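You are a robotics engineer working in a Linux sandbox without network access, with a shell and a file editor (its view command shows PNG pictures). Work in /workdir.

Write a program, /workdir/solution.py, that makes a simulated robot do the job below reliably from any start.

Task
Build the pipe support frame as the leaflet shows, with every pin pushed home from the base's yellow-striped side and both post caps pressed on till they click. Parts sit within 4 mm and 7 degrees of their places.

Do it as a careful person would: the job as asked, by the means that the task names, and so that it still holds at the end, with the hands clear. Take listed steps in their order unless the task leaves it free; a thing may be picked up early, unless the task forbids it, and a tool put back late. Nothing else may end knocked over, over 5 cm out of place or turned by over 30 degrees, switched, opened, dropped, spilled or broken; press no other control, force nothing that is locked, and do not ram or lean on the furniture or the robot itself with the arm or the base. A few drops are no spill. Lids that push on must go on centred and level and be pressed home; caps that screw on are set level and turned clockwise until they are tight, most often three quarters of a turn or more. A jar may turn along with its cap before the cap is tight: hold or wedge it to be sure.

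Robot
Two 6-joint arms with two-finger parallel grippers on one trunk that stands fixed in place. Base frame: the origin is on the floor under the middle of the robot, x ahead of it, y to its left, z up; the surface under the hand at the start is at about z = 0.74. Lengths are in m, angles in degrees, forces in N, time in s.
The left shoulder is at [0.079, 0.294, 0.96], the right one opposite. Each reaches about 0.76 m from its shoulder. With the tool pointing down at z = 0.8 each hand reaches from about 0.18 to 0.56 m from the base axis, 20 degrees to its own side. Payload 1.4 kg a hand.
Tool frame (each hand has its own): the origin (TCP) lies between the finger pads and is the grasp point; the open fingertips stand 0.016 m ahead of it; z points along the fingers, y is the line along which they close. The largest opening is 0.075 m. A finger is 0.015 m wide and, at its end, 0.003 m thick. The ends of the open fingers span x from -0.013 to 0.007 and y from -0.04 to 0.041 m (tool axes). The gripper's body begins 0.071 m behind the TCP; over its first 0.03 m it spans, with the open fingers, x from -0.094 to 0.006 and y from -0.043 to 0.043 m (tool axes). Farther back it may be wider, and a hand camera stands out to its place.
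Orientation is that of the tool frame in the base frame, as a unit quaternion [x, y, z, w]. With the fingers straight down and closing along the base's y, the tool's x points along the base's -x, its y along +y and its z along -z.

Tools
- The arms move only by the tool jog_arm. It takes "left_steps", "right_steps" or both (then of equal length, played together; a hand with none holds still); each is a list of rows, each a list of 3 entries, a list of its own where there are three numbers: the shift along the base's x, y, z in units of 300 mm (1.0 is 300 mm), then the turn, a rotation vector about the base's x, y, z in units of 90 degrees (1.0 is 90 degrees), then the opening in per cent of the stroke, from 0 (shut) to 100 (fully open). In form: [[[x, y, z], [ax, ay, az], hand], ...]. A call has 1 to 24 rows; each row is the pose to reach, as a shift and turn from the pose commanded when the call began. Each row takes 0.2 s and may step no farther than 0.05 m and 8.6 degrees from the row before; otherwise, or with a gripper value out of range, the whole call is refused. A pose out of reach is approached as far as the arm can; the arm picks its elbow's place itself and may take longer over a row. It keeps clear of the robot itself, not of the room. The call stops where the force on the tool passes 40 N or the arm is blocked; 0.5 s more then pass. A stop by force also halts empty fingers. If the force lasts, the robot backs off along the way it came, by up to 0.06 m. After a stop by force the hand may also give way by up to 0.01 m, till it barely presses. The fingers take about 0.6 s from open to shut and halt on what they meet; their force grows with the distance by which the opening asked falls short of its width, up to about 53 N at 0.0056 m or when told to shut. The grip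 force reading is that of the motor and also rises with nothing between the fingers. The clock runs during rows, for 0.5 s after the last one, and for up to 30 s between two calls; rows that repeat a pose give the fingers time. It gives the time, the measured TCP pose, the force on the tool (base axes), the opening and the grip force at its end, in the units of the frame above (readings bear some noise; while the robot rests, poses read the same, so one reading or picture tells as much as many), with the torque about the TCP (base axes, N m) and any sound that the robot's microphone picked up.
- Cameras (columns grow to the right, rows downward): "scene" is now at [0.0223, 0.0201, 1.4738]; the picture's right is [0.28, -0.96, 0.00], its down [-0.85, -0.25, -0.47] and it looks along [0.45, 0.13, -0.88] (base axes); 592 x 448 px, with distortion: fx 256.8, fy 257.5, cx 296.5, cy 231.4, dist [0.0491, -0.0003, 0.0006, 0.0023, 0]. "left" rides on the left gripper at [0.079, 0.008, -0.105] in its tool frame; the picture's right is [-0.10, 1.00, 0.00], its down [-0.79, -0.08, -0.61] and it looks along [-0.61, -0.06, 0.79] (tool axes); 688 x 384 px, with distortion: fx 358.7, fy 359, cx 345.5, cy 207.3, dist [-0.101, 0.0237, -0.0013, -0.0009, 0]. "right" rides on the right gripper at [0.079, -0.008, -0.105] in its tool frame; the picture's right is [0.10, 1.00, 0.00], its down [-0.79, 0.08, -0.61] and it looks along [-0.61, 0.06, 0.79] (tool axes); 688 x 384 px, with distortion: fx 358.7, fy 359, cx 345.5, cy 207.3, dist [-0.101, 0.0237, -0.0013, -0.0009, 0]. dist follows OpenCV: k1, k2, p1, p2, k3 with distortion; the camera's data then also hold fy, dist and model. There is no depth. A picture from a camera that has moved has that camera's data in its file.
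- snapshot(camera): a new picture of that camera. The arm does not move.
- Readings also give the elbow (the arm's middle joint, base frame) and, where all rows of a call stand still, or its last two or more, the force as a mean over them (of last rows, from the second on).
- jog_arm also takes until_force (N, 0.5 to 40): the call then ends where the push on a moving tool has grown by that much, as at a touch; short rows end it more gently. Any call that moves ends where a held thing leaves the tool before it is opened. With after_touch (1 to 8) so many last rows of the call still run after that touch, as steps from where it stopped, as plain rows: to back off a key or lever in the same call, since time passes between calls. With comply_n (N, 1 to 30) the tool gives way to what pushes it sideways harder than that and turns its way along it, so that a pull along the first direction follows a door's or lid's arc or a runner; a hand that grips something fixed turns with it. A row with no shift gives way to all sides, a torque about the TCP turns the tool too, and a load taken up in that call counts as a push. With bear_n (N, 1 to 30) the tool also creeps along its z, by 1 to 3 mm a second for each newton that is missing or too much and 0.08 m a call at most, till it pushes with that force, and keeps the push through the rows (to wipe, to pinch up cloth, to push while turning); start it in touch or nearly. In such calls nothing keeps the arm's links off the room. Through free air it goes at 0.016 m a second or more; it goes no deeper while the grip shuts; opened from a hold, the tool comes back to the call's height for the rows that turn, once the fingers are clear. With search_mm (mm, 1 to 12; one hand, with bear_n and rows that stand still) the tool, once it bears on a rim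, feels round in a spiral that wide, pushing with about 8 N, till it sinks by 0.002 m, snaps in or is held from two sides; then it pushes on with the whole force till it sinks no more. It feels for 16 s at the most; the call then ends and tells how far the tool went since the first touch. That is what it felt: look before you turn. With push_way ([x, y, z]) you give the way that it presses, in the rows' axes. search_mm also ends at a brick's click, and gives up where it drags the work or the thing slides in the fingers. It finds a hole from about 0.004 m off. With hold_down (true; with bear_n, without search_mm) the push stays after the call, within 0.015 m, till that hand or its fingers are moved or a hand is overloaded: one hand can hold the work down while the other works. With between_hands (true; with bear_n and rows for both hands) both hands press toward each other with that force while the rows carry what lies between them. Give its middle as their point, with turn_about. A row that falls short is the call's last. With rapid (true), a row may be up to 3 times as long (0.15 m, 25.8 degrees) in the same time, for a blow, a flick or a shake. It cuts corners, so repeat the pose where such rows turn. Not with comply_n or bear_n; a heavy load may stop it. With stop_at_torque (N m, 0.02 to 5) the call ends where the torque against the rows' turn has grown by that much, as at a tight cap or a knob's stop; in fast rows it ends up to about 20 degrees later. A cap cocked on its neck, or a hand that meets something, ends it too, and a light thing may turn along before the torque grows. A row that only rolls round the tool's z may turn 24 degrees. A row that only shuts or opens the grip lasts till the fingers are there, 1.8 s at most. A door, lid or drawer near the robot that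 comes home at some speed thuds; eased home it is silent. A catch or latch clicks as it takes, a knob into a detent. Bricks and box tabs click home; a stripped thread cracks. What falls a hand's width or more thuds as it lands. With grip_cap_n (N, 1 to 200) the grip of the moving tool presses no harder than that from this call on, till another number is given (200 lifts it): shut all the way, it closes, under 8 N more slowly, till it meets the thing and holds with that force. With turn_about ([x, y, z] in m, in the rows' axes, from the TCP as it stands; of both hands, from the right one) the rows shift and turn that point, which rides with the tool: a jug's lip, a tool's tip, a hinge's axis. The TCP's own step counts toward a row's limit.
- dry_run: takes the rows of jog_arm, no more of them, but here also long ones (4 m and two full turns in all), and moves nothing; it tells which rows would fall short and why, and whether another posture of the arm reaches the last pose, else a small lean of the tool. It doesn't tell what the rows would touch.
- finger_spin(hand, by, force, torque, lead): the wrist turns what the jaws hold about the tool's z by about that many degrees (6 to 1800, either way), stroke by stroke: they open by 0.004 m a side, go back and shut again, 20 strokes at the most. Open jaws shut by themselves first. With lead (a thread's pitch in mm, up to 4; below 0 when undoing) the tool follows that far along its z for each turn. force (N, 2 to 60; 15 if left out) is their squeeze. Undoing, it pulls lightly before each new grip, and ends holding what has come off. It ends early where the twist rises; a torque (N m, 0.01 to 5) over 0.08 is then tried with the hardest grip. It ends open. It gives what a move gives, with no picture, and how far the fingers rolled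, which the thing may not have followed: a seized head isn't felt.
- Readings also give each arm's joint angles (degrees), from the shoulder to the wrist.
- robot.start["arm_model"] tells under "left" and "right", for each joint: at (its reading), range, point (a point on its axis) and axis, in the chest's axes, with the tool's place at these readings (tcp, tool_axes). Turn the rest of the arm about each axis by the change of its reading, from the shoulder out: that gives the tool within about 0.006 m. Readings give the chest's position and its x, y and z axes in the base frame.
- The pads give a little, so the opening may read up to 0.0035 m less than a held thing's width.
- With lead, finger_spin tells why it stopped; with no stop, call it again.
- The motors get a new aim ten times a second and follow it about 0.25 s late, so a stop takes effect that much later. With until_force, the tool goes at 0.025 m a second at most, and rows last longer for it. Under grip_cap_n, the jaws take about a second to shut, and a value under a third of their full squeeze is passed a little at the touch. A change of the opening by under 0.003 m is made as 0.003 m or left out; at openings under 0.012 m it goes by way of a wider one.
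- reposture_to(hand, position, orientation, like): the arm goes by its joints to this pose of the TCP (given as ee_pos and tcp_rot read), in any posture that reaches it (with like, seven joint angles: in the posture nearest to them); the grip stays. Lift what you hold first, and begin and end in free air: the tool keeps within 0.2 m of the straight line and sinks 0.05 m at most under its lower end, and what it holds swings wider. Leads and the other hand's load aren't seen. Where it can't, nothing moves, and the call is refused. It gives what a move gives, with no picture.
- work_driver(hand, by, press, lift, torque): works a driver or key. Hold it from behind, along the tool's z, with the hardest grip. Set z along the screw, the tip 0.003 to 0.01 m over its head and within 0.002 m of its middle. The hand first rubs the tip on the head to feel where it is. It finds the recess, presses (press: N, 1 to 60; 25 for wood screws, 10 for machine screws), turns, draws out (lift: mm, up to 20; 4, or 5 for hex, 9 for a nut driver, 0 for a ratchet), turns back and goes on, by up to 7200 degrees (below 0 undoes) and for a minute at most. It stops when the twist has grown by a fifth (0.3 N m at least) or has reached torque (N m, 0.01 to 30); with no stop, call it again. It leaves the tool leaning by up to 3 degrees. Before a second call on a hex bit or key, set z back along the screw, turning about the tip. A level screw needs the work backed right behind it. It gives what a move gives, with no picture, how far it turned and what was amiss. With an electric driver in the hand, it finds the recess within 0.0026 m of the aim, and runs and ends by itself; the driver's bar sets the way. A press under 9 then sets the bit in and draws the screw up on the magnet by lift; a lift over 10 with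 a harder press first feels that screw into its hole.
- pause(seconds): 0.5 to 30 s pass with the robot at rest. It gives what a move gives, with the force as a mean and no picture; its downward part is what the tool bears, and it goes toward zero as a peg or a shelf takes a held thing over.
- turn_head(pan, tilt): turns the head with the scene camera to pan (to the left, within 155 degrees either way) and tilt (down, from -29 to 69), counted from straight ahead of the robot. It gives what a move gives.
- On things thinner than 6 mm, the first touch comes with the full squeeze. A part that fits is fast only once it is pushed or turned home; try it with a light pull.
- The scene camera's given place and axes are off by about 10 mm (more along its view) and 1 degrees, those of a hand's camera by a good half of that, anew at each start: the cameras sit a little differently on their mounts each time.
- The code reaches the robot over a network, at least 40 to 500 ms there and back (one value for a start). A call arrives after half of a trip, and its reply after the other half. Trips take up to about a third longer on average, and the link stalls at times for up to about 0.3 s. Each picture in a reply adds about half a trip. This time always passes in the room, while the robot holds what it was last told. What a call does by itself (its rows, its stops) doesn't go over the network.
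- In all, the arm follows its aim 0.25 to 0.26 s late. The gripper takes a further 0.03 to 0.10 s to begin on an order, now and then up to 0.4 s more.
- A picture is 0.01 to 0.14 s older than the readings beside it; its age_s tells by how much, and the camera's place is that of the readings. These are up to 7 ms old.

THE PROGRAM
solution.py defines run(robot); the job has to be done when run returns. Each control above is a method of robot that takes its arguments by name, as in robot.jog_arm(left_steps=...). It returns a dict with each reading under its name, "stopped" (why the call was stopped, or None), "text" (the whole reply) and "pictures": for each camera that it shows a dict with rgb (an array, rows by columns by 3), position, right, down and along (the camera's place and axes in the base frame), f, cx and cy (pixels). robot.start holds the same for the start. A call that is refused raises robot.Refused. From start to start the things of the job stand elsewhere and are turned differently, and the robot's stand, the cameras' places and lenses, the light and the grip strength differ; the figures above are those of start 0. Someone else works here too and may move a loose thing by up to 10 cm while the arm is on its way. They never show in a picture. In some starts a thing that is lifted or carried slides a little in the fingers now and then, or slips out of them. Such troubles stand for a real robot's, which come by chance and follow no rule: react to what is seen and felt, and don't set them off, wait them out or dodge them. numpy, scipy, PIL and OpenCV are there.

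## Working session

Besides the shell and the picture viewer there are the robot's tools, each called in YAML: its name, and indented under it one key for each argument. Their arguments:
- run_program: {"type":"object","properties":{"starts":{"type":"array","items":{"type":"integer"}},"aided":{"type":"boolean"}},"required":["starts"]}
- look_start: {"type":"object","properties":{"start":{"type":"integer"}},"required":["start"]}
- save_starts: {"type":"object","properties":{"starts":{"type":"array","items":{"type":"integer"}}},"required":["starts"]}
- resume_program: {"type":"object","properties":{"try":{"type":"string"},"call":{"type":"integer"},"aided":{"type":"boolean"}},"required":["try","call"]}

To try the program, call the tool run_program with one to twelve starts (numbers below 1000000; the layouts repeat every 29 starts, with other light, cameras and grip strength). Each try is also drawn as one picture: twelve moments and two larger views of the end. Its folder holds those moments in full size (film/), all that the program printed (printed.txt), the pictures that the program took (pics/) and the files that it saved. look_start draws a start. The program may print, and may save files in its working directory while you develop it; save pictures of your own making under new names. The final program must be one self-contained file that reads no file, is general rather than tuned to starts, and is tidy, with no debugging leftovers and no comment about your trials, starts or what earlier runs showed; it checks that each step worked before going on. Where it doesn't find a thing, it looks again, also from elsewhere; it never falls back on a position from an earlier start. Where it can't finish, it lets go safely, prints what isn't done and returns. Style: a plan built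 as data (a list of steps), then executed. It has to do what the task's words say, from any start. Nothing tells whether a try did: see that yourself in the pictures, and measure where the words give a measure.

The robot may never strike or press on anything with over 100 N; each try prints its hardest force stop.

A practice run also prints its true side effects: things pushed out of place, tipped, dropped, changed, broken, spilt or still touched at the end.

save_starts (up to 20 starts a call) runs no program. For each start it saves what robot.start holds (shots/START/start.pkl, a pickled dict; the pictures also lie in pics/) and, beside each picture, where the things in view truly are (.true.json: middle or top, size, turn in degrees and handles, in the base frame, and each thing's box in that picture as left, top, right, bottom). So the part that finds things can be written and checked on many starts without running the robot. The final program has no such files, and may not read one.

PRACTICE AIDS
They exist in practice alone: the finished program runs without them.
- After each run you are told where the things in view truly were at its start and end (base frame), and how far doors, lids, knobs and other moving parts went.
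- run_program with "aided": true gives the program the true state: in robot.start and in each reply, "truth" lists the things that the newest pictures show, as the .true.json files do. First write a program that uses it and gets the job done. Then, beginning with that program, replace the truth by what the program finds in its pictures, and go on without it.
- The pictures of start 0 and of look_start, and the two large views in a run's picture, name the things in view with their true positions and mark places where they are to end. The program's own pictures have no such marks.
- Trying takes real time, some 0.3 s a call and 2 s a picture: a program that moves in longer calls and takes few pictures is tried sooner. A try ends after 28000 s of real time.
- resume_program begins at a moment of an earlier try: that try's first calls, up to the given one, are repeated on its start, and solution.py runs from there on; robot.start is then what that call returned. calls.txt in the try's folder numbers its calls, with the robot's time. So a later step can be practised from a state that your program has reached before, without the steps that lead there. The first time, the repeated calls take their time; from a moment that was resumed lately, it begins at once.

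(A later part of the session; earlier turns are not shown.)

```bash
cd /workdir && cat src/75_base.py src/78_build.py src/85_plan.py
```

```text
# ---------------------------------------------------------------- sliding the base into a good place

SOCKET_HOLDS = [(side, shift(side * POST_X * MM, 0, 0.046) @ tool_turn(turn, lean) @ pose(-PAD), ((lean - 10) / 40) ** 2)
                for side in (-1, 1) for turn in (0, 90, 180, 270) for lean in (-10, 10, 30, 45)]
SOCKET_OPENING = 2 * SOCKET_HALF + 20
FOOTPRINT = np.array([((-140, 140), (-55, 55), (0, 200))]) * MM
WORK_AREA = np.array([((-170, 170), (-120, 100), (0, 200))]) * MM


def flat_pose(x, y, yaw):
    return shift(x, y, TABLE) @ spin(EZ, yaw)


def flat_line(*corners):
    """Poses on the table through some corners (x, y, yaw), close together."""
    legs = [np.linspace(a, b, 2 + int(np.linalg.norm((b - a) / [0.012, 0.012, 6])))[1:]
            for a, b in zip(np.array(corners), np.array(corners[1:]))]
    return np.array([flat_pose(*point) for point in np.vstack([corners[:1], *legs])])


def beads_of(arm, joints):
    """Balls that cover an arm and its hand at each posture: their middles and their radii."""
    frames = arm.frames(joints)
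    hand = [(6, np.array([(x, y, z) for x in (-70, -15) for y in (-22, 22) for z in (-65,)] + [(-15, 0, -15)]) * MM, 0.036)]
    parts = [(joint, points[::2], radius) for joint, points, radius in arm.limbs] + hand
    middles = [points @ np.swapaxes(frames[:, joint, :3, :3], 1, 2) + frames[:, joint, None, :3, 3] for joint, points, _ in parts]
    return np.hstack(middles), np.hstack([[radius] * len(points) for _, points, radius in parts])


@dataclass
class Haul:
    """A stretch of the base's way, with each arm's hold in the base's axes."""
    path: np.ndarray
    holds: dict


class Mover:
    """Slides the heavy base over the table, one hand on each socket."""

    def __init__(self, bench, base):
        self.bench, self.base = bench, base

    def hauls(self, path):
        """Splits a way into the fewest stretches that the hands can do without a new grip, or gives None."""
        obstacles = self.bench.obstacles(but=[self.base, *(thing for thing in self.bench.things if thing.loose)])
        tools = path @ np.array([hold for _, hold, _ in SOCKET_HOLDS])[:, None]
        sweeps = np.stack([tools, shift(z=0.035) @ tools], axis=2).reshape(-1, 2, 4, 4)
        left, right = self.bench.arms
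        costs = [arm.rate(sweeps, obstacles, SOCKET_OPENING, 0.012, 0.03).reshape(tools.shape[:2]) for arm in (left, right)]
        balls = [[beads_of(arm, arm.solve(run)) if np.isfinite(cost).any() else None for run, cost in zip(tools, rated)]
                 for arm, rated in zip((left, right), costs)]
        pairs = {}
        for (i, a), (j, b) in itertools.product(enumerate(SOCKET_HOLDS), repeat=2):
            cost = costs[0][i] + costs[1][j] + a[2] + b[2]
            live = np.isfinite(cost)
            if a[0] != b[0] and live.any():
                (here, near), (there, far) = balls[0][i], balls[1][j]
                apart = (np.linalg.norm(here[live, :, None] - there[live, None], axis=3) - near[:, None] - far).min(axis=(1, 2))
                cost[live] += np.where(apart > 0.025, np.clip(2 - apart / 0.03, 0, None), np.inf)
                pairs[i, j] = cost
        best = {0: (0, [])}
        for start in range(len(path) - 1):
            for (i, j), cost in pairs.items() if start in best else ():
                worst = np.maximum.accumulate(cost[start:])
                for end in start + 1 + np.flatnonzero(np.isfinite(worst[1:])):
                    total = best[start][0] + 5 + worst[end - start]
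                    if total < best.get(end, (np.inf,))[0]:
                        haul = Haul(path[start:end + 1], {left: SOCKET_HOLDS[i][1], right: SOCKET_HOLDS[j][1]})
                        best[end] = total, best[start][1] + [haul]
        return best.get(len(path) - 1, (np.inf, None))

    def plan(self, goal):
        """The hauls that bring the base to goal (x, y, yaw), turning it on a free patch where need be."""
        place = self.bench.place(self.base)
        start = np.array([*place[:2, 3], heading(place)])
        least = min(0.012, self.bench.gap_to_fixtures(self.base, place) - 2 * MM)
        turn, ways = wrap(goal[2] - start[2]), []
        for yaw in start[2] + np.array([turn, turn - 360 * np.sign(turn)][:1 + (abs(turn) > 120)]):
            end = (*goal[:2], yaw)
            ways.append(flat_line(start, end))
            for x, y in itertools.product((0.34, 0.37, 0.4, 0.43), goal[1] + np.array([-0.06, -0.03, 0, 0.03, 0.06])):
                ways.append(flat_line(start, (x, y, start[2]), (x, y, yaw), end))
        ways = [(len(path) / 8 + 2 * len(self.bench.loose_in([(step, FOOTPRINT) for step in path])), path) for path in ways
                if self.bench.gap_to_fixtures(self.base, path) > least]
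        plans = []
        for cost, path in sorted(ways, key=lambda way: way[0]):
            more, hauls = self.hauls(path)
            if hauls:
                plans.append((cost + more, hauls))
            if len(plans) == 3:
                break
        if not plans:
            raise Setback("the hands can't bring the base into place")
        return min(plans, key=lambda plan: plan[0])[1]

    def swept(self, hauls):
        """The boxes that the base and the hands pass through."""
        bodies = [(step, FOOTPRINT) for haul in hauls for step in haul.path]
        for haul in hauls:
            for arm, hold in haul.holds.items():
                bodies += arm.swept(haul.path[::2] @ hold)
        return bodies

    def felt(self, haul):
        """The base's pose on the table, (x, y, yaw), as the hands that hold it tell."""
        own = np.array([apply(hold, PAD) for hold in haul.holds.values()])
        pads = np.array([apply(arm.tool, PAD) for arm in haul.holds])
        yaw = (np.arctan2(*(pads[1] - pads[0])[1::-1]) - np.arctan2(*(own[1] - own[0])[1::-1])) / DEG
        return np.array([*pads.mean(axis=0)[:2], yaw])

    def lead(self, haul, path):
        self.bench.jog({arm: arm.solve(path @ hold) for arm, hold in haul.holds.items()}, touching=True)

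    def haul(self, haul):
        """Grips both sockets, slides the base along a stretch, and lets go."""
        bench, base = self.bench, self.base
        for arm in bench.arms:
            arm.park()
        for arm, hold in haul.holds.items():
            arm.reopen(STROKE)
            arm.travel(shift(z=0.035) @ bench.place(base) @ hold)
            self.find_again(arm)
        for arm, hold in haul.holds.items():
            arm.opening = SOCKET_OPENING
            arm.retreat = shift(z=0.035) @ bench.place(base) @ hold
            arm.glide(arm.retreat)
            arm.settle(bench.place(base) @ hold, 1.5)
        for arm in haul.holds:
            arm.set_grip(0, touching=True)
            if abs(arm.width - 2 * SOCKET_HALF) > 5:
                raise Setback("the fingers miss the base's socket")
        path = haul.path.copy()
        fade = np.linspace(1, 0, len(path))[:, None] * step_between(path[0], bench.place(base))
        path = np.array([nudge(step, off) for step, off in zip(path, fade)])
        try:
            self.lead(haul, np.array([step for a, b in zip(path, path[1:]) for step in line_between(a, b, 5, 2.1)]))
            aim = path[-1]
            for _ in range(4):
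                miss = step_between(flat_pose(*self.felt(haul)), path[-1]) * [1, 1, 0, 0, 0, 1]
                if np.linalg.norm(miss[:3]) < 3 * MM and abs(miss[5]) < 1.5 * DEG:
                    break
                aim, before = nudge(aim, 0.8 * miss), aim
                self.lead(haul, line_between(before, aim, 4, 2))
        finally:
            place = flat_pose(*self.felt(haul))
            bench.put(base, None, place, spread((4, 4, 0.2), (0.05, 0.05, 2)))
            self.lead(haul, np.array([place] * 3))
            for arm in haul.holds:
                arm.set_grip(SOCKET_OPENING)
                arm.glide(shift(z=0.035) @ arm.tool)
                arm.retreat = None
        for arm in haul.holds:
            arm.set_grip(STROKE)
            bench.look(arm, base, NUDGED / 9)

    def find_again(self, arm):
        before = self.bench.place(self.base)
        if not self.bench.look(arm, self.base, NUDGED / 4) or gap(before, self.bench.place(self.base))[0] > 0.02:
            self.base.credit = 0
            raise Setback("the base isn't where it was")


# ---------------------------------------------------------------- building the frame

@dataclass
class Fitting:
    """How a kind of part goes into its place. Lengths are in mm."""
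    noses: list         # the points that go in first
    sure: float         # the doubt about them that will do for a try
    pitch: float        # between the spots that are tried when they miss
    enough: float       # how far short of home the part may be let go
    home: float         # how far short of home it may seem to be
    seated: np.ndarray  # how it may lie in its place
    forces: tuple       # the presses (N) that are tried in turn to bring it home


FITTINGS = {
    "post": Fitting([(0, 0, 0)], 1.3, 4, 7, 2.5, spread((0.7, 0.7, 2), (0.8, 0.8, 1.5)), (4, 8)),
    "pin": Fitting([(PIN_TIP, 0, 0)], 0.8, 3, 12, 1.5, spread((3, 0.7, 0.7), (0.1, 1.5, 1.5)), (4, 8, 12)),
    "bar": Fitting([(-POST_X, 0, 0), (POST_X, 0, 0)], 0.5, 1.5, 7, 2, spread((1, 1, 2), (2, 0.7, 0.5)), (4, 8)),
    "cradle": Fitting([(0, 0, 0)], 0.8, 3, 6, 2, spread((1.5, 1, 2), (2, 1, 2)), (4, 8)),
    "cap": Fitting([(0, 0, 0)], 0.6, 1.8, 5.5, 3, spread((1, 1, 2), (2, 2, 2)), (30, 34, 36)),
}
PERCHED = "cradle", "cap"
SHOVED = spread((1.5, 1.5, 0.01), (0.01, 0.01, 0.7))
ROCKED = spread((0.2, 0.2, 0.01), (0.3, 0.3, 0.3))
SITES = [(x, y, skew) for x in (0.445, 0.46, 0.43) for y, skew in ((0.03, 8), (0, 8), (0.045, 0), (-0.03, 8), (0.02, 18))]
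EASY = 20
AROUND = [radius * np.array([np.cos(a * DEG), np.sin(a * DEG)])
          for radius, first in ((1, 0), (1.75, 30)) for a in first + np.array([0, 180, 60, 240, 120, 300])]


class Builder(Handler):
    def __init__(self, bench, slots):
        super().__init__(bench)
        self.slots = slots

    @property
    def base(self):
        return self.bench.of_kind("base")[0]

    def goal(self, slot):
        """Where the slot truly is, going by the parts that lead to it."""
        place = slot.place
        leaders = [self.belief.means[leader.part] for leader in slot.led_by]
        if len(leaders) == 1:
            place = leaders[0] @ inverse(slot.led_by[0].place) @ place
        elif leaders:
            left, right = (apply(leader, POST_LENGTH * MM * EZ) for leader in leaders)
            turn = np.arctan2(*(right - left)[1::-1])
            place = pose((*(left + right)[:2] / 2, place[2, 3]), EZ * turn)
        return self.bench.place(self.base) @ place

    def way(self, slot):
        return self.bench.place(self.base)[:3, :3] @ slot.way

    def leaders(self, slot):
        return [leader.part for leader in slot.led_by] or [self.base]

    # ------------------------------------------------------------ getting ready

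    def ease(self, place):
        """What the hardest places would cost the hands with the base standing at place; inf if one is out of reach."""
        loose = [thing for thing in self.bench.things if thing.loose]
        arms, standing, total = self.bench.arms, [(place, self.base.shape.bulk)], 0
        if self.bench.gap_to_fixtures(self.base, place) < 0.01:
            return np.inf
        for slot in self.slots:
            goal, way, grips = place @ slot.place, place[:3, :3] @ slot.way, GRIPS[slot.kind]
            if slot.kind != "cap" and np.isfinite(total):
                obstacles = self.bench.obstacles(but=[self.base, *loose], more=standing)
                total += min((put_costs(arm, grips, goal @ grips.twins, way, slot.travel, obstacles, grips.costs < 1.8)
                              + grips.costs[:, None]).min() for arm in arms)
            if slot.kind == "pin" and np.isfinite(total):
                pushes = PUSHES["pin"]
                costs = (put_costs(arm, pushes, goal @ pushes.twins, way, 0.02, obstacles, pushes.every) for arm in arms)
                total += 0 if any(np.isfinite(cost).any() for cost in costs) else np.inf
            standing.append((goal, SHAPES[slot.kind].bulk))
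        return total

    def choose_site(self):
        """The pose (x, y, yaw) in which the frame is best built: the base's own, if that will do."""
        place = self.bench.place(self.base)
        here = np.array([*place[:2, 3], heading(place)])
        if abs(wrap(here[2] + 90)) < 30 and self.ease(place) < EASY:
            return here
        middle = np.mean([self.bench.place(rack)[1, 3] for rack in self.bench.of_kind("rack")])
        side, rated = np.sign(middle), []
        for x, y, skew in SITES:
            site = np.array([x, middle + side * y, -90 - side * skew])
            rated.append((self.ease(flat_pose(*site)), site))
            if rated[-1][0] < EASY:
                break
        cost, site = min(rated, key=lambda pair: pair[0])
        if np.isinf(cost):
            raise Setback("there is no room to build")
        return site

    def set_up_base(self):
        """Brings the base's striped side round to the robot, with free room about it."""
        site = self.choose_site()
        mover, self.work_area = Mover(self.bench, self.base), [(flat_pose(*site), WORK_AREA)]
        hauls = mover.plan(site) if gap(self.bench.place(self.base), flat_pose(*site))[0] > MM else []
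        if hauls:
            self.clear(mover.swept(hauls))
        for haul in hauls:
            mover.haul(haul)
        distance, angle = gap(self.bench.place(self.base), flat_pose(*site))
        if distance > 0.012 or angle > 5:
            raise Setback("the base hasn't reached its place")

    # ------------------------------------------------------------ bringing a part

    def costs_at(self, slot, but):
        """What each arm's holds cost if they are to bring a part into the slot, by hold and twin."""
        grips = GRIPS[slot.kind]
        return {arm: put_costs(arm, grips, self.goal(slot) @ grips.twins, self.way(slot), slot.travel,
                               self.bench.obstacles(arm, but, arms=False), grips.every) for arm in self.bench.arms}

    def best_grasp(self, slot, parts, costs, but=()):
        later = {arm: cost.min(axis=1) for arm, cost in costs.items()}
        grasps = filter(None, (self.choose(part, later, but=but) for part in parts))
        return min(grasps, key=lambda g: g.cost + 3 * gap(self.bench.place(g.part), self.goal(slot))[0], default=None)

    def room_for(self, slot, arm, hold, costs):
        """The boxes that the hand and its load pass through at the slot."""
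        grips = GRIPS[slot.kind]
        goal = self.goal(slot) @ grips.twins[costs[arm][hold].argmin()]
        tools = put_sweeps(goal[None], self.way(slot), slot.travel, grips.holds[[hold]])[0, 0]
        return arm.swept(tools) + [(tool @ inverse(grips.holds[hold]), SHAPES[slot.kind].bulk) for tool in tools]

    def fetch(self, slot):
        """Takes up a part for the slot; gives the arm that holds it. If need be it makes room, or lays the part anew."""
        for _ in range(6):
            parts = [part for part in self.bench.of_kind(slot.kind) if part.loose]
            if not parts:
                raise Setback(f"no {slot.kind} is to be seen")
            costs = self.costs_at(slot, parts)
            if grasp := self.best_grasp(slot, parts, costs):
                self.take(grasp)
                return grasp.arm
            others = [part for part in self.bench.things if part.loose and part.kind != slot.kind]
            ideal = self.costs_at(slot, parts + others)
            if grasp := self.best_grasp(slot, parts, ideal, others):
                room = self.room_for(slot, grasp.arm, grasp.hold, ideal) + grasp.arm.swept(self.approach(grasp))
                self.clear(room, parts)
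            else:
                self.lay_anew(parts, {arm: cost.min(axis=1) for arm, cost in ideal.items()})
        raise Setback(f"no {slot.kind} can be taken")

    def tool_for(self, arm, slot, twin, short):
        """The tool's pose with its load short of home by so many m."""
        return pose(-self.way(slot) * short) @ self.goal(slot) @ twin @ inverse(self.belief.means[arm.load])

    def best_twin(self, arm, slot):
        twins, hold = GRIPS[slot.kind].twins, inverse(self.belief.means[arm.load])
        sweeps = put_sweeps(self.goal(slot) @ twins, self.way(slot), slot.travel, hold[None])[0]
        cost = arm.rate(sweeps, self.bench.obstacles(arm, arms=False), arm.width + 8, least=0)
        if np.isinf(cost.min()):
            raise Setback(f"the {slot.kind} sits badly in the fingers")
        return twins[(cost + 0.3 * np.abs(sweeps[:, 0, 2, 1])).argmin()]

    # ------------------------------------------------------------ putting it in

    def misfits(self, arm, slot):
        """For each nose of the load, the guess of how it stands to the nearest part that it is to meet."""
        found = []
        for nose in FITTINGS[slot.kind].noses:
            here = self.bench.guess(arm.load) @ pose(np.array(nose) * MM)
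            leader = min(self.leaders(slot), key=lambda part: gap(self.bench.place(part), here.mean)[0])
            there = self.bench.guess(leader)
            found.append((there @ (inverse(there.mean) @ here.mean)).inverse() @ here)
        return found

    def doubts_at_mouth(self, arm, slot):
        across = np.eye(6)
        along = self.bench.place(arm.load)[:3, :3].T @ self.way(slot)
        across[:3, :3] -= 0.7 * np.outer(along, along)
        return [size_of(across @ self.belief.doubt(guess) @ across.T) for guess in self.misfits(arm, slot)]

    def watch(self, eyes, arm, slot):
        """A look at the load and at what it is to meet; gives whether the load sits as it did."""
        pictures = [self.bench.snap(eye) for eye in eyes]
        for picture in pictures:
            for thing in dict.fromkeys([self.base, *self.leaders(slot)]):
                self.bench.measure(picture, thing)
        return self.check_load(arm, pictures)

    def line_up(self, arm, slot, twin, wary):
        """Holds the load just before the slot's mouth, with the other hand's camera helping where need be."""
        helper, fitting = self.bench.other(arm), FITTINGS[slot.kind]
        wary |= not self.watch([arm], arm, slot)
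        arm.settle(self.tool_for(arm, slot, twin, slot.travel + 9 * MM), 1.5)
        wary |= not self.watch([arm], arm, slot)
        for _ in range(2):
            doubts = self.doubts_at_mouth(arm, slot)
            if max(doubts) < fitting.sure * MM and not wary:
                break
            point = apply(self.bench.place(arm.load), np.array(fitting.noses[np.argmax(doubts)]) * MM)
            later = arm.bodies(arm.solve(self.tool_for(arm, slot, twin, 0)))
            view = self.bench.best_view(helper, point, [arm.load, *self.leaders(slot)], self.misfits(arm, slot), later)
            if view is None:
                break
            helper.reopen(STROKE)
            helper.travel(view)
            wary = not self.watch([helper, arm], arm, slot)

    def feed(self, arm, slot):
        """Slides the load in, and tries a little aside or aslant where it is held up; gives how far short it stays."""
        fitting, way = FITTINGS[slot.kind], self.way(slot)
        twin = self.best_twin(arm, slot)
        arm.travel(self.tool_for(arm, slot, twin, slot.travel + HOVER))
        across = np.linalg.svd(way[None])[2][1:]
        mouth = slot.travel - np.arange(-0.5, 10, 2.5) * MM
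        marks = np.r_[mouth[mouth > 0], beads(max(mouth[-1], 0), 0, 0.007)[1:], -np.arange(2, 8, 2) * MM]
        asides, slants, aside, slant = itertools.cycle(AROUND), itertools.cycle(AROUND), np.zeros(2), np.zeros(2)
        for attempt in range(len(AROUND) + 2):
            self.line_up(arm, slot, twin, attempt > 0)
            noses = apply(self.belief.means[arm.load], np.array(fitting.noses) * MM)
            pivot = pose(apply(self.tool_for(arm, slot, twin, slot.travel), noses.mean(axis=0)))
            change = pivot @ pose(aside @ across * fitting.pitch * MM, slant @ across * 2.5 * DEG) @ inverse(pivot)
            goal, along = change @ self.tool_for(arm, slot, twin, 0), change[:3, :3] @ way
            arm.run_up(goal, along, slot.travel + 2.5 * MM)
            arm.retreat = pose(-along * (slot.travel + HOVER)) @ goal
            short = arm.probe(goal, along, marks, noses)
            if short < fitting.enough * MM:
                return short
            arm.back_out()
            self.loosen_load(arm, GRIPPED)
            for leader in slot.led_by:
                self.belief.loosen(leader.part, ROCKED)
            if attempt and short > slot.travel - 0.014:
                aside = next(asides)
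            elif attempt:
                slant = next(slants)
        raise Setback(f"the {slot.kind} doesn't go in")

    def mount(self, slot):
        """Fills a slot and makes sure that the part is home."""
        if not slot.part:
            arm = self.fetch(slot)
            self.bench.clicked = False
            short = self.feed(arm, slot)
            self.bench.other(arm).park()
            arm.set_grip(arm.width + 9)
            slot.part, arm.retreat = arm.load, None
            place = inverse(self.bench.place(self.base)) @ self.goal(slot)
            self.bench.put(slot.part, self.base, pose(-slot.way * max(short, 0)) @ place, FITTINGS[slot.kind].seated)
            self.belief.loosen(self.base, SHOVED)
            arm.withdraw()
        self.secure(slot)

    # ------------------------------------------------------------ making sure

    def inspect(self, slot):
        """Gives how far the part in a slot is short of home, aside (both in mm) and turned (degrees); None if unseen."""
        part, seated = slot.part, FITTINGS[slot.kind].seated
        point = self.bench.place(part)[:3, 3] + (0.12 * EZ if slot.kind == "post" else 0)
        near, far = sorted(self.bench.arms, key=lambda arm: np.linalg.norm(arm.tool[:3, 3] - point))
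        for arm in (near, near, far, near):
            self.bench.other(arm).park()
            view = self.bench.best_view(arm, point, [part, self.base, *self.leaders(slot)], [self.belief[part]])
            if view is not None:
                arm.reopen(STROKE)
                arm.travel(view)
                if self.bench.look(arm, part, 6 * seated, dict.fromkeys([self.base, *self.leaders(slot)])):
                    off = step_between(self.goal(slot), self.bench.place(part))
                    way = slot.place[:3, :3].T @ slot.way
                    return -off[:3] @ way / MM, np.linalg.norm(np.cross(off[:3], way)) / MM, np.linalg.norm(off[3:]) / DEG
        return None

    def press(self, slot, force):
        """Pushes a part towards home with the fingertips, no harder than force."""
        part, pushes, way = slot.part, PUSHES[slot.kind], self.way(slot)
        place = self.bench.place(part)
        short = max((self.goal(slot) - place)[:3, 3] @ way, 0)
        homes = pose(way * short) @ place @ pushes.twins
        options = []
        for arm in self.bench.arms:
            costs = put_costs(arm, pushes, homes, way, short + 5 * MM, self.bench.obstacles(arm, [part], arms=False), pushes.every)
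            costs += pushes.costs[:, None] + np.linalg.norm(arm.tool[:3, 3] - place[:3, 3])
            options.append((costs.min(), arm, *np.unravel_index(costs.argmin(), costs.shape)))
        cost, arm, hold, twin = min(options, key=lambda option: option[0])
        if np.isinf(cost):
            raise Setback(f"no finger reaches the {slot.name}")
        goal = homes[twin] @ pushes.holds[hold]
        self.bench.other(arm).park()
        arm.reopen(pushes.widths[hold])
        arm.travel(pose(-way * (short + 5 * MM + HOVER)) @ goal)
        arm.retreat = arm.tool
        arm.run_up(goal, way, short + 5 * MM)
        short = arm.probe(goal, way, np.arange(short + 2 * MM, -0.012, -2.5 * MM), [FINGERTIP])
        touch = pose(-way * short) @ goal
        for push in np.arange(4, 1.8 * force, 4):
            felt = arm.push(arm.lean(touch, apply(touch, FINGERTIP), push * way), way)
            if self.bench.clicked or min(push, felt) >= force or gap(arm.tool, touch)[0] > (4 + 0.35 * push) * MM:
                break
        arm.swing(arm.solve(touch), touching=True, rows=3)
        arm.back_out()
        self.bench.put(part, self.base, inverse(self.bench.place(self.base)) @ pose(-way * max(short, 0)) @ self.goal(slot),
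                       FITTINGS[slot.kind].seated)
        self.belief.loosen(self.base, SHOVED)

    def vacate(self, slot):
        """Gives up the part in a slot. One that may still be perched there is felt for and taken off."""
        part, slot.part = slot.part, None
        self.bench.put(part, None, shift(z=5 * MM) @ self.goal(slot), spread(0, 0))
        grasp = slot.kind in PERCHED and self.choose(part)
        if grasp:
            self.pluck(grasp)
        else:
            self.bench.lose(part)

    def secure(self, slot):
        """Inspects a part and presses it till it is home."""
        fitting = FITTINGS[slot.kind]
        for force in (*fitting.forces, None):
            clicked = slot.kind == "cap" and self.bench.clicked
            found = self.inspect(slot) or ((0, 0, 0) if clicked else self.inspect(slot))
            short, aside, turned = found or (np.inf,) * 3
            if not found or slot.kind in PERCHED and not clicked and (aside > 2.8 or turned > 6 or short > 7):
                self.vacate(slot)
                raise Setback(f"the {slot.name} " + ("sits askew" if found else "isn't to be seen"))
            if short < (fitting.home if force else 3) and turned < 6 and (clicked or slot.kind != "cap"):
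                return
            if force:
                self.press(slot, force)
        raise Setback(f"the {slot.name} isn't home")

    def let_go(self):
        """Frees both hands, puts down what they hold, and parks them."""
        for arm in self.bench.arms:
            if arm.load and arm.width < 8:
                self.bench.lose(arm.load)
            if not arm.load and arm.opening < arm.width:
                arm.set_grip(arm.width + 12)
            if arm.retreat is not None:
                arm.back_out()
        for arm in sorted(self.bench.arms, key=lambda arm: bool(arm.load)):
            if arm.load:
                self.unload(arm)
            if not arm.parked:
                arm.withdraw()
                arm.park()


# ---------------------------------------------------------------- the plan

@dataclass
class Step:
    name: str
    action: object
    recovery: tuple     # what is done before each new try
    tries: int = 5


def make_plan(builder, surveyor):
    afresh = builder.let_go, surveyor.look_round
    return [Step("find the parts", surveyor.first_look, ()),
            Step("calibrate the arms", surveyor.calibrate, (builder.let_go, surveyor.first_look)),
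            Step("look at each part from close by", surveyor.look_closer, afresh),
            Step("set the base up with its striped side to the robot", builder.set_up_base, afresh, 8),
            *(Step(f"fit the {slot.name}", partial(builder.mount, slot), afresh) for slot in builder.slots),
            *(Step(f"check the {slot.name}", partial(builder.mount, slot), afresh) for slot in builder.slots
              if slot.kind in ("pin", "cradle")),
            Step("clear the hands", builder.let_go, ())]


def attempt(step, setbacks):
    """Carries a step out, starting afresh after each setback; gives whether it is done."""
    for count in range(step.tries):
        try:
            for action in (*(step.recovery if count else ()), step.action):
                action()
            return True
        except setbacks as why:
            print(f"{step.name}: {why}")
    return False


def run(robot):
    bench = Bench(robot)
    plan, setbacks = make_plan(Builder(bench, leaflet_slots()), Surveyor(bench)), (Setback, robot.Refused)
    for index, step in enumerate(plan):
        if not attempt(step, setbacks):
            attempt(plan[-1], setbacks)
            print("Not done: " + "; ".join(step.name for step in plan[index:]))
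            return
    print("The frame is built.")
```

```bash
cd /workdir && cat src/65_survey.py src/27_robot.py
```

```text
# ---------------------------------------------------------------- knowing where everything is

COUNTS = {"rack": 2, "post": 2, "leaflet": 1, "base": 1, "bar": 2, "holder": 2, "cradle": 2, "cap": 2, "pin": 6}
ORDER = "rack", "pin", "leaflet", "base", "post", "bar", "holder", "cradle", "cap", "pin"
LANDMARKS = "base", "rack", "bar"
HEAD_VIEWS = (0, 58), (12, 62), (-12, 55)
GRID = 4 * MM
CLOSE = 0.48
JOB_MARGIN = 0.23


@dataclass
class Lie:
    """Some ways in which a kind of thing may lie."""
    rests: list
    yaws: range
    support: float      # the share of its edges that has to show
    stride: int = 1     # how coarsely to look
    tip: float = 0.05   # how far it may tip, in degrees
    two_ways: bool = False
    keys: tuple = (0,)  # the marks of which one has to show

    def turns(self):
        return [spin(EZ, yaw) @ rest for rest in self.rests for yaw in self.yaws]

    def doubt(self, mm):
        return spread((mm, mm, 0.3 + self.tip), (self.tip, self.tip, self.yaws.step))


@dataclass
class Find:
    worth: float
    lie: Lie
    place: np.ndarray
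    found: Fit
    sure: bool


def leaning_post(degrees):
    height = POST_LENGTH / 2 * abs(np.sin(degrees * DEG)) + POST_HALF * np.cos(degrees * DEG)
    return shift(z=height * MM) @ spin(EY, 90 - degrees) @ shift(z=-POST_LENGTH / 2 * MM)


def leaning_pin(degrees):
    return shift(z=(PIN_TIP * abs(np.sin(degrees * DEG)) + (2 if degrees > 0 else 8)) * MM) @ spin(EY, degrees)


LIES = {
    "rack": [Lie([np.eye(4)], range(-3, 4, 3), 0.4)],
    "post": [Lie(RESTS["post"][:1], range(0, 90, 13), 0.5, keys=(0, 2)),
             Lie([leaning_post(degrees) for degrees in (0, -15, 15, -30, 30, 45)], range(0, 360, 8), 0.58, tip=8, two_ways=True)],
    "leaflet": [Lie([spin(EY, LEAFLET_LEAN)], range(-24, 25, 3), 0.5, stride=2, tip=0.5)],
    "base": [Lie([np.eye(4)], range(0, 360, 5), 0.55, stride=2, two_ways=True)],
    "bar": [Lie(RESTS["bar"][:1], range(0, 180, 4), 0.62), Lie(RESTS["bar"][1:], range(0, 180, 4), 0.66)],
    "holder": [Lie([np.eye(4)], range(-3, 4, 3), 0.4)],
    "cradle": [Lie(RESTS["cradle"][:1], range(0, 180, 15), 0.55), Lie(RESTS["cradle"][1:], range(0, 360, 15), 0.55)],
    "cap": [Lie(RESTS["cap"][:1], range(0, 90, 15), 0.65), Lie(RESTS["cap"][1:2], range(0, 90, 15), 0.65),
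            Lie(RESTS["cap"][2:], range(0, 360, 15), 0.75, tip=5)],
    "pin": [Lie([RESTS["pin"][0], *map(leaning_pin, (-15, -30, 20))], range(0, 360, 10), 0.55, tip=6)],
}
IN_RACK = Lie([np.eye(4)], range(0, 1, 3), 0.5, tip=1)


class Surveyor:
    def __init__(self, bench):
        self.bench, self.belief = bench, bench.belief
        self.head_views, self.vacated = itertools.cycle(HEAD_VIEWS), []
        self.casts = {picture.arm: colour_cast(picture) for picture in bench.lenses.values()}
        self.grid = np.stack(np.meshgrid(np.arange(0.12, 0.85, GRID), np.arange(-0.8, 0.8, GRID), TABLE, indexing="ij"), -1)[:, :, 0]

    def sight(self, picture):
        return Sighting(self.bench, picture, self.casts[picture.arm])

    def map_table(self, sighting):
        """Takes the table top to be the least rectangle round its wood."""
        wood = sighting.read(None, Marks(WOOD, 1, [NOWHERE]), np.eye(4), self.grid.reshape(-1, 3))[0] > 0.3
        wood = cv2.morphologyEx(wood.reshape(self.grid.shape[:2]).astype(np.uint8), cv2.MORPH_OPEN, np.ones((5, 5)))
        count, labels = cv2.connectedComponents(wood)
        if count < 2:
            raise Setback("the table isn't to be seen")
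        top = self.grid[labels == 1 + np.bincount(labels.flat)[1:].argmax(), :2]
        self.bench.table_edges = ConvexHull(cv2.boxPoints(cv2.minAreaRect(top.astype(np.float32)))).equations

    def fence_off(self):
        """Keeps the hands off the other job, which lies beyond the left rack."""
        end = max(self.bench.place(rack)[1, 3] for rack in self.bench.of_kind("rack")) + JOB_MARGIN
        self.bench.table_edges = np.vstack([self.bench.table_edges, (0, 1, 0.04 - end)])
        self.bench.keep_out = [(np.eye(4), np.array([((0, 1), (end, 1), (TABLE, TABLE + 0.06)),
                                                     ((0.35, 1), (end + 0.15, 1), (TABLE, TABLE + 0.3))]))]

    def candidates(self, sighting, thing):
        """For each way in which the thing may lie, the likeliest first: that way, and the places that its colours suit."""
        if thing.kind == "pin":
            seats = [self.bench.place(rack) @ seat for rack in self.bench.of_kind("rack") for seat in RACK_SEATS]
            yield IN_RACK, [seat for seat in seats if np.prod(sighting.rate(thing, seat)) > 0.1]
            if len(self.bench.of_kind("post")) < COUNTS["post"]:
                return
        others = [other for other in self.bench.things if other is not thing and other.kind in ("base", "bar", "holder", thing.kind)]
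        others += self.bench.of_kind({"holder": "rack", "post": "pin"}.get(thing.kind))
        obstacles = Obstacles([(shift(z=-2.5 * MM) @ place, bulk) for place, bulk in self.bench.bodies(others)])
        for lie in LIES[thing.kind]:
            spots = self.grid[::lie.stride, ::lie.stride].reshape(-1, 3)
            places = sighting.likely_places(thing, lie, spots[self.bench.table_room(spots) > -0.03])
            apart = (place for place in places if obstacles.room([(place[None], 0.85 * thing.shape.skin, 0)])[0] > -2 * MM)
            turns = (np.eye(4), REVERSALS[thing.kind]) if lie.two_ways else (np.eye(4),)
            yield lie, (place @ turn for place in itertools.islice(apart, 6) for turn in turns)

    def appraise(self, sighting, thing, lie, place):
        """Fits a thing near a place that its colours suit; gives None if the picture doesn't bear it out."""
        bench, picture, camera = self.bench, sighting.picture, sighting.camera
        sight = place[:3, 3] - camera[:3, 3]
        cov = lie.doubt(3 * lie.stride) + block_diag(np.outer(sight, sight) / 80 ** 2, spread(0, (0.7, 0.7, 0))[3:, 3:])
        bench.screen_off(picture, camera, bench.screens(picture.arm, [thing]), place, thing.shape, 20)
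        shape = FULL_RACK if thing.kind == "rack" else thing.shape
        found = fit(picture, shape, inverse(camera) @ place, in_axes(place, cov))
        score, share = sighting.rate(thing, camera @ found.place)
        close = bool(picture.arm) and np.linalg.norm(sight) < CLOSE
        needed = lie.support * (1 if picture.arm else 0 if lie is IN_RACK else 0.9)
        if share > 0.4 and score > 0.3 and found.support >= needed and found.points > 40:
            lead = sighting.lead(thing, camera @ found.place) if lie.two_ways else 0
            sure = close and share > 0.6 and (lead > 0.3 or not lie.two_ways)
            return Find(found.worth + 0.5 * score + 0.3 * share + 0.2 * min(lead, 0), lie, place, found, sure)

    def search(self, sighting, thing):
        """Puts a thing where a picture shows it best; gives whether it does show it."""
        best, known = None, thing in self.bench.things and thing.kind != "leaflet"
        for lie, places in self.candidates(sighting, thing):
            finds = [find for place in places if (find := self.appraise(sighting, thing, lie, place))
                     and (find.sure or not known or gap(place, self.bench.place(thing))[0] < 0.015)]
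            find = max(finds, key=lambda find: find.worth, default=None)
            if find and (not best or find.worth > best.worth + (0.12 if find.sure else 0.25)):
                best = find
            if best and (best.worth > 1.3 or lie is IN_RACK):
                break
        if best and (best.sure or not known):
            self.bench.put(thing, None, best.place, in_axes(best.place, best.lie.doubt(30)))
            guess = self.bench.eye(sighting.picture).inverse() @ self.bench.guess(thing)
            self.belief.learn(guess, best.found, FIT_FLOOR if best.sure else spread(2, 1.5))
            thing.credit = int(best.sure or thing.kind in ("rack", "leaflet"))
            sighting.redraw()
        return bool(best)

    def review(self, sighting, thing):
        """Checks a thing against a picture. One that isn't sure is found afresh from close by, or given up."""
        place = self.bench.place(thing)
        score, share = sighting.rate(thing, place)
        close = sighting.picture.arm and np.linalg.norm((sighting.camera - place)[:3, 3]) < CLOSE
        if share > 0.7 and score < 0.1 and (close or not sighting.picture.arm):
            thing.credit = min(thing.credit, 0) - 1
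        if share > 0.7 and thing.credit < 1 and (close or thing.kind == "leaflet") and not self.search(sighting, thing):
            thing.credit -= 1
            if thing.credit < -2:
                self.vacated.append(place[:3, 3])
                self.bench.lose(thing)
                sighting.redraw()

    def scan(self, sighting, kinds=ORDER):
        """Checks the things of some kinds against a picture, and looks in it for those that are missing."""
        for kind in kinds:
            for thing in self.bench.of_kind(kind):
                if thing.parent is None and (kind not in ("rack", "holder") or thing.credit < 1):
                    self.review(sighting, thing)
            while sum(thing.credit >= 0 for thing in self.bench.of_kind(kind)) < COUNTS[kind]:
                if not self.search(sighting, Thing(kind)):
                    break
            if sum(thing.credit > 0 for thing in self.bench.of_kind(kind)) >= COUNTS[kind]:
                for thing in self.bench.of_kind(kind):
                    if thing.credit < 1:
                        self.bench.lose(thing)
                        sighting.redraw()

    def unknown(self):
        """The layer over the table in which things may stand unseen, and distances to look from."""
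        posts = self.bench.of_kind("post")
        tall = sum(post.credit > 0 or self.bench.place(post)[2, 2] > 0.9 for post in posts) < COUNTS["post"]
        layer = np.array([((0.17, 1), (-1, 1), (TABLE, TABLE + (POST_LENGTH * MM if tall else 0.04)))])
        return [(np.eye(4), layer)], np.array((0.36, 0.43) if tall else (0.27, 0.33))

    def overview(self):
        pan, tilt = next(self.head_views)
        self.bench.robot.turn_head(pan=pan, tilt=tilt)
        return self.sight(self.bench.snap())

    def first_look(self):
        """Takes both hands up and aside, and finds what the scene camera can."""
        for arm in self.bench.arms:
            if not arm.parked:
                arm.glide(shift(z=max(0, 0.99 - arm.tool[2, 3])) @ arm.tool)
                arm.swing(arm.solve(arm.parking))
        sighting = self.overview()
        self.map_table(sighting)
        self.scan(sighting, ["rack"])
        if self.bench.of_kind("rack"):
            self.fence_off()
        self.scan(sighting)
        for kind in ("rack", "base", "leaflet"):
            if len(self.bench.of_kind(kind)) < COUNTS[kind]:
                raise Setback(f"a {kind} isn't to be seen")

    def calibrate(self):
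        """Lets each hand's camera look at the bench from unlike postures, which shows the flaws of its arm."""
        bench = self.bench
        base = bench.of_kind("base")[0]
        for arm in bench.arms:
            bench.other(arm).park()
            rack = max(bench.of_kind("rack"), key=lambda thing: arm.side * bench.place(thing)[1, 3])
            visited, pictures, seen = [], [], 0
            for target in (base, base, rack, base, rack, base):
                layer, distances = self.unknown()
                tools = bench.viewpoints(arm, bench.place(target)[:3, 3], distances + 0.04, layer)
                joints = arm.solve(tools)
                if visited:
                    novelty = np.linalg.norm(joints[:, None] - visited, axis=2).min(axis=1)
                else:
                    novelty = -np.linalg.norm(joints - arm.joints, axis=1)
                if len(tools):
                    arm.travel(tools[novelty.argmax()], layer)
                visited.append(arm.joints)
                pictures.append(bench.snap(arm))
                if bench.measure(pictures[-1], target):
                    seen += 1
                    for thing in bench.things:
                        if thing is not target and thing.kind in LANDMARKS:
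                            bench.measure(pictures[-1], thing)
            bench.measure_hand(arm, pictures)
            if seen < 3:
                raise Setback(f"the {arm.name} hand's camera doesn't find the base")
        bench.caution = 1

    def peer_at(self, shape, place):
        """Scans a hand's picture from where as much as can be of a shape at place would show."""
        bench, point = self.bench, apply(place, shape.skin.mean(axis=0))
        there = [thing for thing in bench.things if thing.shape is shape and gap(bench.place(thing), place)[0] < MM]
        views, (layer, distances) = [], self.unknown()
        for arm in bench.arms:
            picture, screens = bench.lenses[arm.name], bench.screens(arm, there)
            tools = bench.viewpoints(arm, point, distances, layer) if arm.side * point[1] > -0.1 else []
            for tool in tools:
                camera = tool @ self.belief.means[arm, "camera"]
                bench.screen_off(picture, camera, screens, place, shape)
                share = Outline(picture, shape, inverse(camera) @ place).share
                views.append((share - 0.3 * gap(tool, arm.tool)[0] + 0.15 * bench.rng.random(), arm, tool))
        if views:
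            _, arm, tool = max(views, key=lambda view: view[0])
            bench.other(arm).park()
            arm.reopen(STROKE)
            arm.travel(tool, layer)
            picture = bench.snap(arm)
            for thing in bench.things:
                if thing.credit > 0 and thing.kind != "leaflet":
                    bench.measure(picture, thing)
            self.scan(self.sight(picture), [kind for kind in ORDER if kind != "leaflet"])

    def look_closer(self):
        """Looks at each thing that isn't sure from close by, and then all over the table while a part is missing."""
        bench = self.bench
        sweep = self.grid[33::45, ::55].reshape(-1, 3)
        sweep = sorted(sweep[bench.table_room(sweep) > -0.03], key=lambda point: point[1])
        tries = Counter()
        for _ in range(40):
            unsure = [thing for thing in bench.things if thing.credit < 1 and tries[thing] < 4]
            if unsure:
                hand = min(bench.arms, key=lambda arm: arm.parked).tool
                thing = min(unsure, key=lambda thing: gap(bench.place(thing), hand)[0])
                tries[thing] += 1
                self.peer_at(thing.shape, bench.place(thing))
            elif sweep and any(len(bench.of_kind(kind)) < COUNTS[kind] for kind in (*GRIPS, "holder")):
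                self.peer_at(SHAPES["cap"], pose((self.vacated or sweep).pop()))
            else:
                break
        self.vacated = []

    def look_round(self):
        self.scan(self.overview())
        self.look_closer()


# ---------------------------------------------------------------- the robot's build (mm)

TABLE = 0.74
STROKE = 75
DOWN = spin(EY, 180)
REST = np.array([0, 0, 90, 0, 90, 0])
JOINT_LOW = np.array([-120, -60, 22, -88, 15, -118])
JOINT_HIGH = np.array([120, 118, 175, 88, 165, 118])
LEVERS = np.array([0.45, 0.45, 0.38, 0.28, 0.2, 0.14]) * DEG
STIFFNESS = np.array([4.7, 6, 6, 0.3, 0.3, 0.3])
FREE_LAG = np.array([0.5, 0.8, 1, 2.2, 2.2, 1.2])
MOUNTS = {"left": pose(np.array([79.25, 7.56, -105.39]) * MM, np.array([-28.46, -31.33, 91.77]) * DEG),
          "right": pose(np.array([79.25, -7.71, -103.74]) * MM, np.array([-30.57, -27.7, 81.12]) * DEG)}
FINGER_PROFILE = ((7, 16), (-3, 16), (-55, -30), (-94, -38), (-94, -56), (7, -56))
GRIPPER_BODY = (-94, 7), (-44, 44), (-88, -55)
# Limbs as (joint that carries it, end, end, radius), with the arm at rest and its shoulder on y = 0.
LIMBS = ((1, (80, 0, 1000), (80, 0, 1224), 50), (2, (80, 0, 1224), (140, 0, 1284), 50),
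         (2, (140, 0, 1284), (325, 0, 1284), 42), (3, (325, 0, 1290), (399, 0, 1345), 38),
         (4, (395, 0, 1284), (420, 0, 1284), 36), (5, (420, 0, 1284), (462, 0, 1284), 30),
         (5, (452, 0, 1250), (452, 0, 1175), 11), (5, (460, -6, 1161), (460, 6, 1161), 16),
         (5, (441, -8, 1154), (441, 8, 1154), 17))
UPPER_ARM = np.array([((32, 128), (-38, 38), (930, 1224))]) * MM
# The robot's stand, its camera pole, the table top and the room's bounds, in m.
ROOM = np.array([((-0.3, 0.162), (-0.44, 0.44), (0.78, 0.86)), ((-0.07, 0.01), (-0.04, 0.04), (0.86, 1.6)),
                 ((-0.07, 0.08), (-0.09, 0.09), (1.38, 1.6)), ((-1, 2), (-2, 2), (0, TABLE)),
                 ((0.9, 2), (-2, 2), (0, 2)), ((-1, 2), (0.9, 2), (0, 2)), ((-1, 2), (-2, -0.85), (0, 2))])
SHOULDERS = np.array([((-0.02, 0.108), (y - 0.06, y + 0.06), (0.86, 0.96)) for y in (-0.3, 0.3)])
STAND = box(*ROOM[0] / MM)


def tool_turn(yaw, pitch):
    """The tool pointing down, then pitched forward and turned about the vertical."""
    return spin(EZ, yaw) @ spin(EY, -pitch) @ DOWN


def rest_frames(side):
    """The six joints' frames (z along the axis) and the tool's, with the arm at rest; side is 1 for the left."""
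    points = (60, 0, 960), (80, 0, 960), (80, 0, 1224), (325, 0, 1284), (399, 0, 1284), (399, 0, 1284), (565.3, 0, 1240)
    turns = (spin(EX, 90 + 90 * side), *[spin(EX, -90)] * 3, spin(EX, 90 - 90 * side), spin(EY, -90 * side), spin(EY, 90))
    return np.array([shift(y=0.3 * side) @ shift(*np.array(p) * MM) @ t for p, t in zip(points, turns)])


def chain(links, joints):
    """The frames of the six joints and of the tool, for each row of joint angles."""
    angles = (np.atleast_2d(joints) - REST) * DEG
    turns = np.tile(np.eye(4), (len(angles), 6, 1, 1))
    turns[..., 0, 0] = turns[..., 1, 1] = np.cos(angles)
    turns[..., 1, 0], turns[..., 0, 1] = np.sin(angles), -np.sin(angles)
    frames = [np.eye(4)]
    for j in range(6):
        frames.append(frames[-1] @ links[j] @ turns[:, j])
    return np.stack(frames[1:] + [frames[-1] @ links[6]], axis=1)


def joints_for(side, tools):
    """Joint angles of the flawless arm for each tool pose; out of reach, the arm is stretched."""
    x, z = tools[:, :3, 0], tools[:, :3, 2]
    wrist = tools[:, :3, 3] - 0.1663 * z - 0.044 * x - [0.06, 0.3 * side, 0.96]
    out = unit(wrist * [1, 1, 0])
    pitch = np.arctan2(-z[:, 2], (z * out).sum(1))
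    sideways = np.arcsin(np.clip((z * np.cross(EZ, out)).sum(1), -1, 1))
    r, v = (wrist * out).sum(1) - 0.02 - 0.074 * np.cos(pitch), wrist[:, 2] + 0.074 * np.sin(pitch)
    upper, fore = 0.264, np.hypot(0.245, 0.06)
    bend = np.arccos(np.clip((r * r + v * v - upper ** 2 - fore ** 2) / (2 * upper * fore), -1, 1))
    shoulder = np.arctan2(r, v) - np.arctan2(fore * np.sin(bend), upper + fore * np.cos(bend))
    elbow = bend + np.arctan2(0.06, 0.245)
    level = -np.sin(pitch)[:, None] * out - np.cos(pitch)[:, None] * EZ
    roll = np.arctan2((x * np.cross(z, level)).sum(1), (x * level).sum(1))
    return np.column_stack([-side * np.arctan2(out[:, 1], out[:, 0]), shoulder, elbow,
                            pitch - shoulder - elbow + np.pi / 2, np.pi / 2 + side * sideways, -side * roll]) / DEG


def joint_slack(joints):
    return np.minimum(joints - JOINT_LOW, JOINT_HIGH - joints).min(axis=-1)


def finger_thickness(z):
    return np.interp(z, (-56, -46, -14, 16), (27, 22, 8, 3))


def hand_skin(opening):
    """Points all over the fingers and the gripper's body, in tool axes."""
    rim = np.vstack([beads(a, b, 8 if max(a[1], b[1]) > 0 else 14)[1:]
                     for a, b in zip(FINGER_PROFILE, FINGER_PROFILE[1:] + FINGER_PROFILE[:1])])
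    x, z = np.vstack([rim, [(-5, 0), (-10, -15), (-25, -18), (-10, -35), (-30, -35)]]).T
    fingers = [np.column_stack([x, side * (opening / 2 + depth * finger_thickness(z)), z])
               for side in (-1, 1) for depth in (0, 1)]
    return np.vstack(fingers + [box_edges(GRIPPER_BODY, 18), [(x, 0, -55) for x in range(-80, 0, 16)]]) * MM


@lru_cache(maxsize=None)
def hand_shape(opening):
    """The fingers as their own camera sees them, in tool axes."""
    s = Shape(2.5, ((-24, 7), (-opening / 2 - 8, opening / 2 + 8), (-3, 16)),
              ((-60, 7), (-opening / 2 - 16, opening / 2 + 16), (-30, -3)),
              ((-94, 7), (-opening / 2 - 27, opening / 2 + 27), (-56, -30)), GRIPPER_BODY)
    for side in (-1, 1):
        tip_out, tip_in, back, slope, knee, root = (
            np.array([x, side * (y + opening / 2), z]) for x, y, z in
            ((6.04, 2.9, 14.15), (6.04, 0.12, 14.15), (-5.8, -0.36, 12.63), (-40.19, 1.43, -25), (6.79, 7.37, -14),
             (6.62, 21.04, -46)))
        for a, b, out in ((tip_out, knee, side * EY), (knee, root, side * EY), (back, slope, -side * EY),
                          (tip_in, back, -side * EY), (tip_in, tip_out, (0.8, 0, 0.6))):
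            s.line(a, b, (0.6, 0, -0.8), out, cue=DARKER, kind=s.DECAL)
    return s


@lru_cache(maxsize=None)
def hand_solids(opening):
    tip = ((7, 16), (-4, 16), (7, -14), (-37, -14))
    wedge = ((7, -14), (-37, -14), (-56, -30), (7, -56), (-56, -56))
    heel = ((-50, -29), (-94, -37), (-94, -56), (-50, -56))
    return [Solid([np.array([x, side * (opening / 2 + y), z]) * MM for x, z in piece for y in (0, finger_thickness(z))])
            for side in (-1, 1) for piece in (tip, wedge, heel)] + [box(*GRIPPER_BODY)]
```

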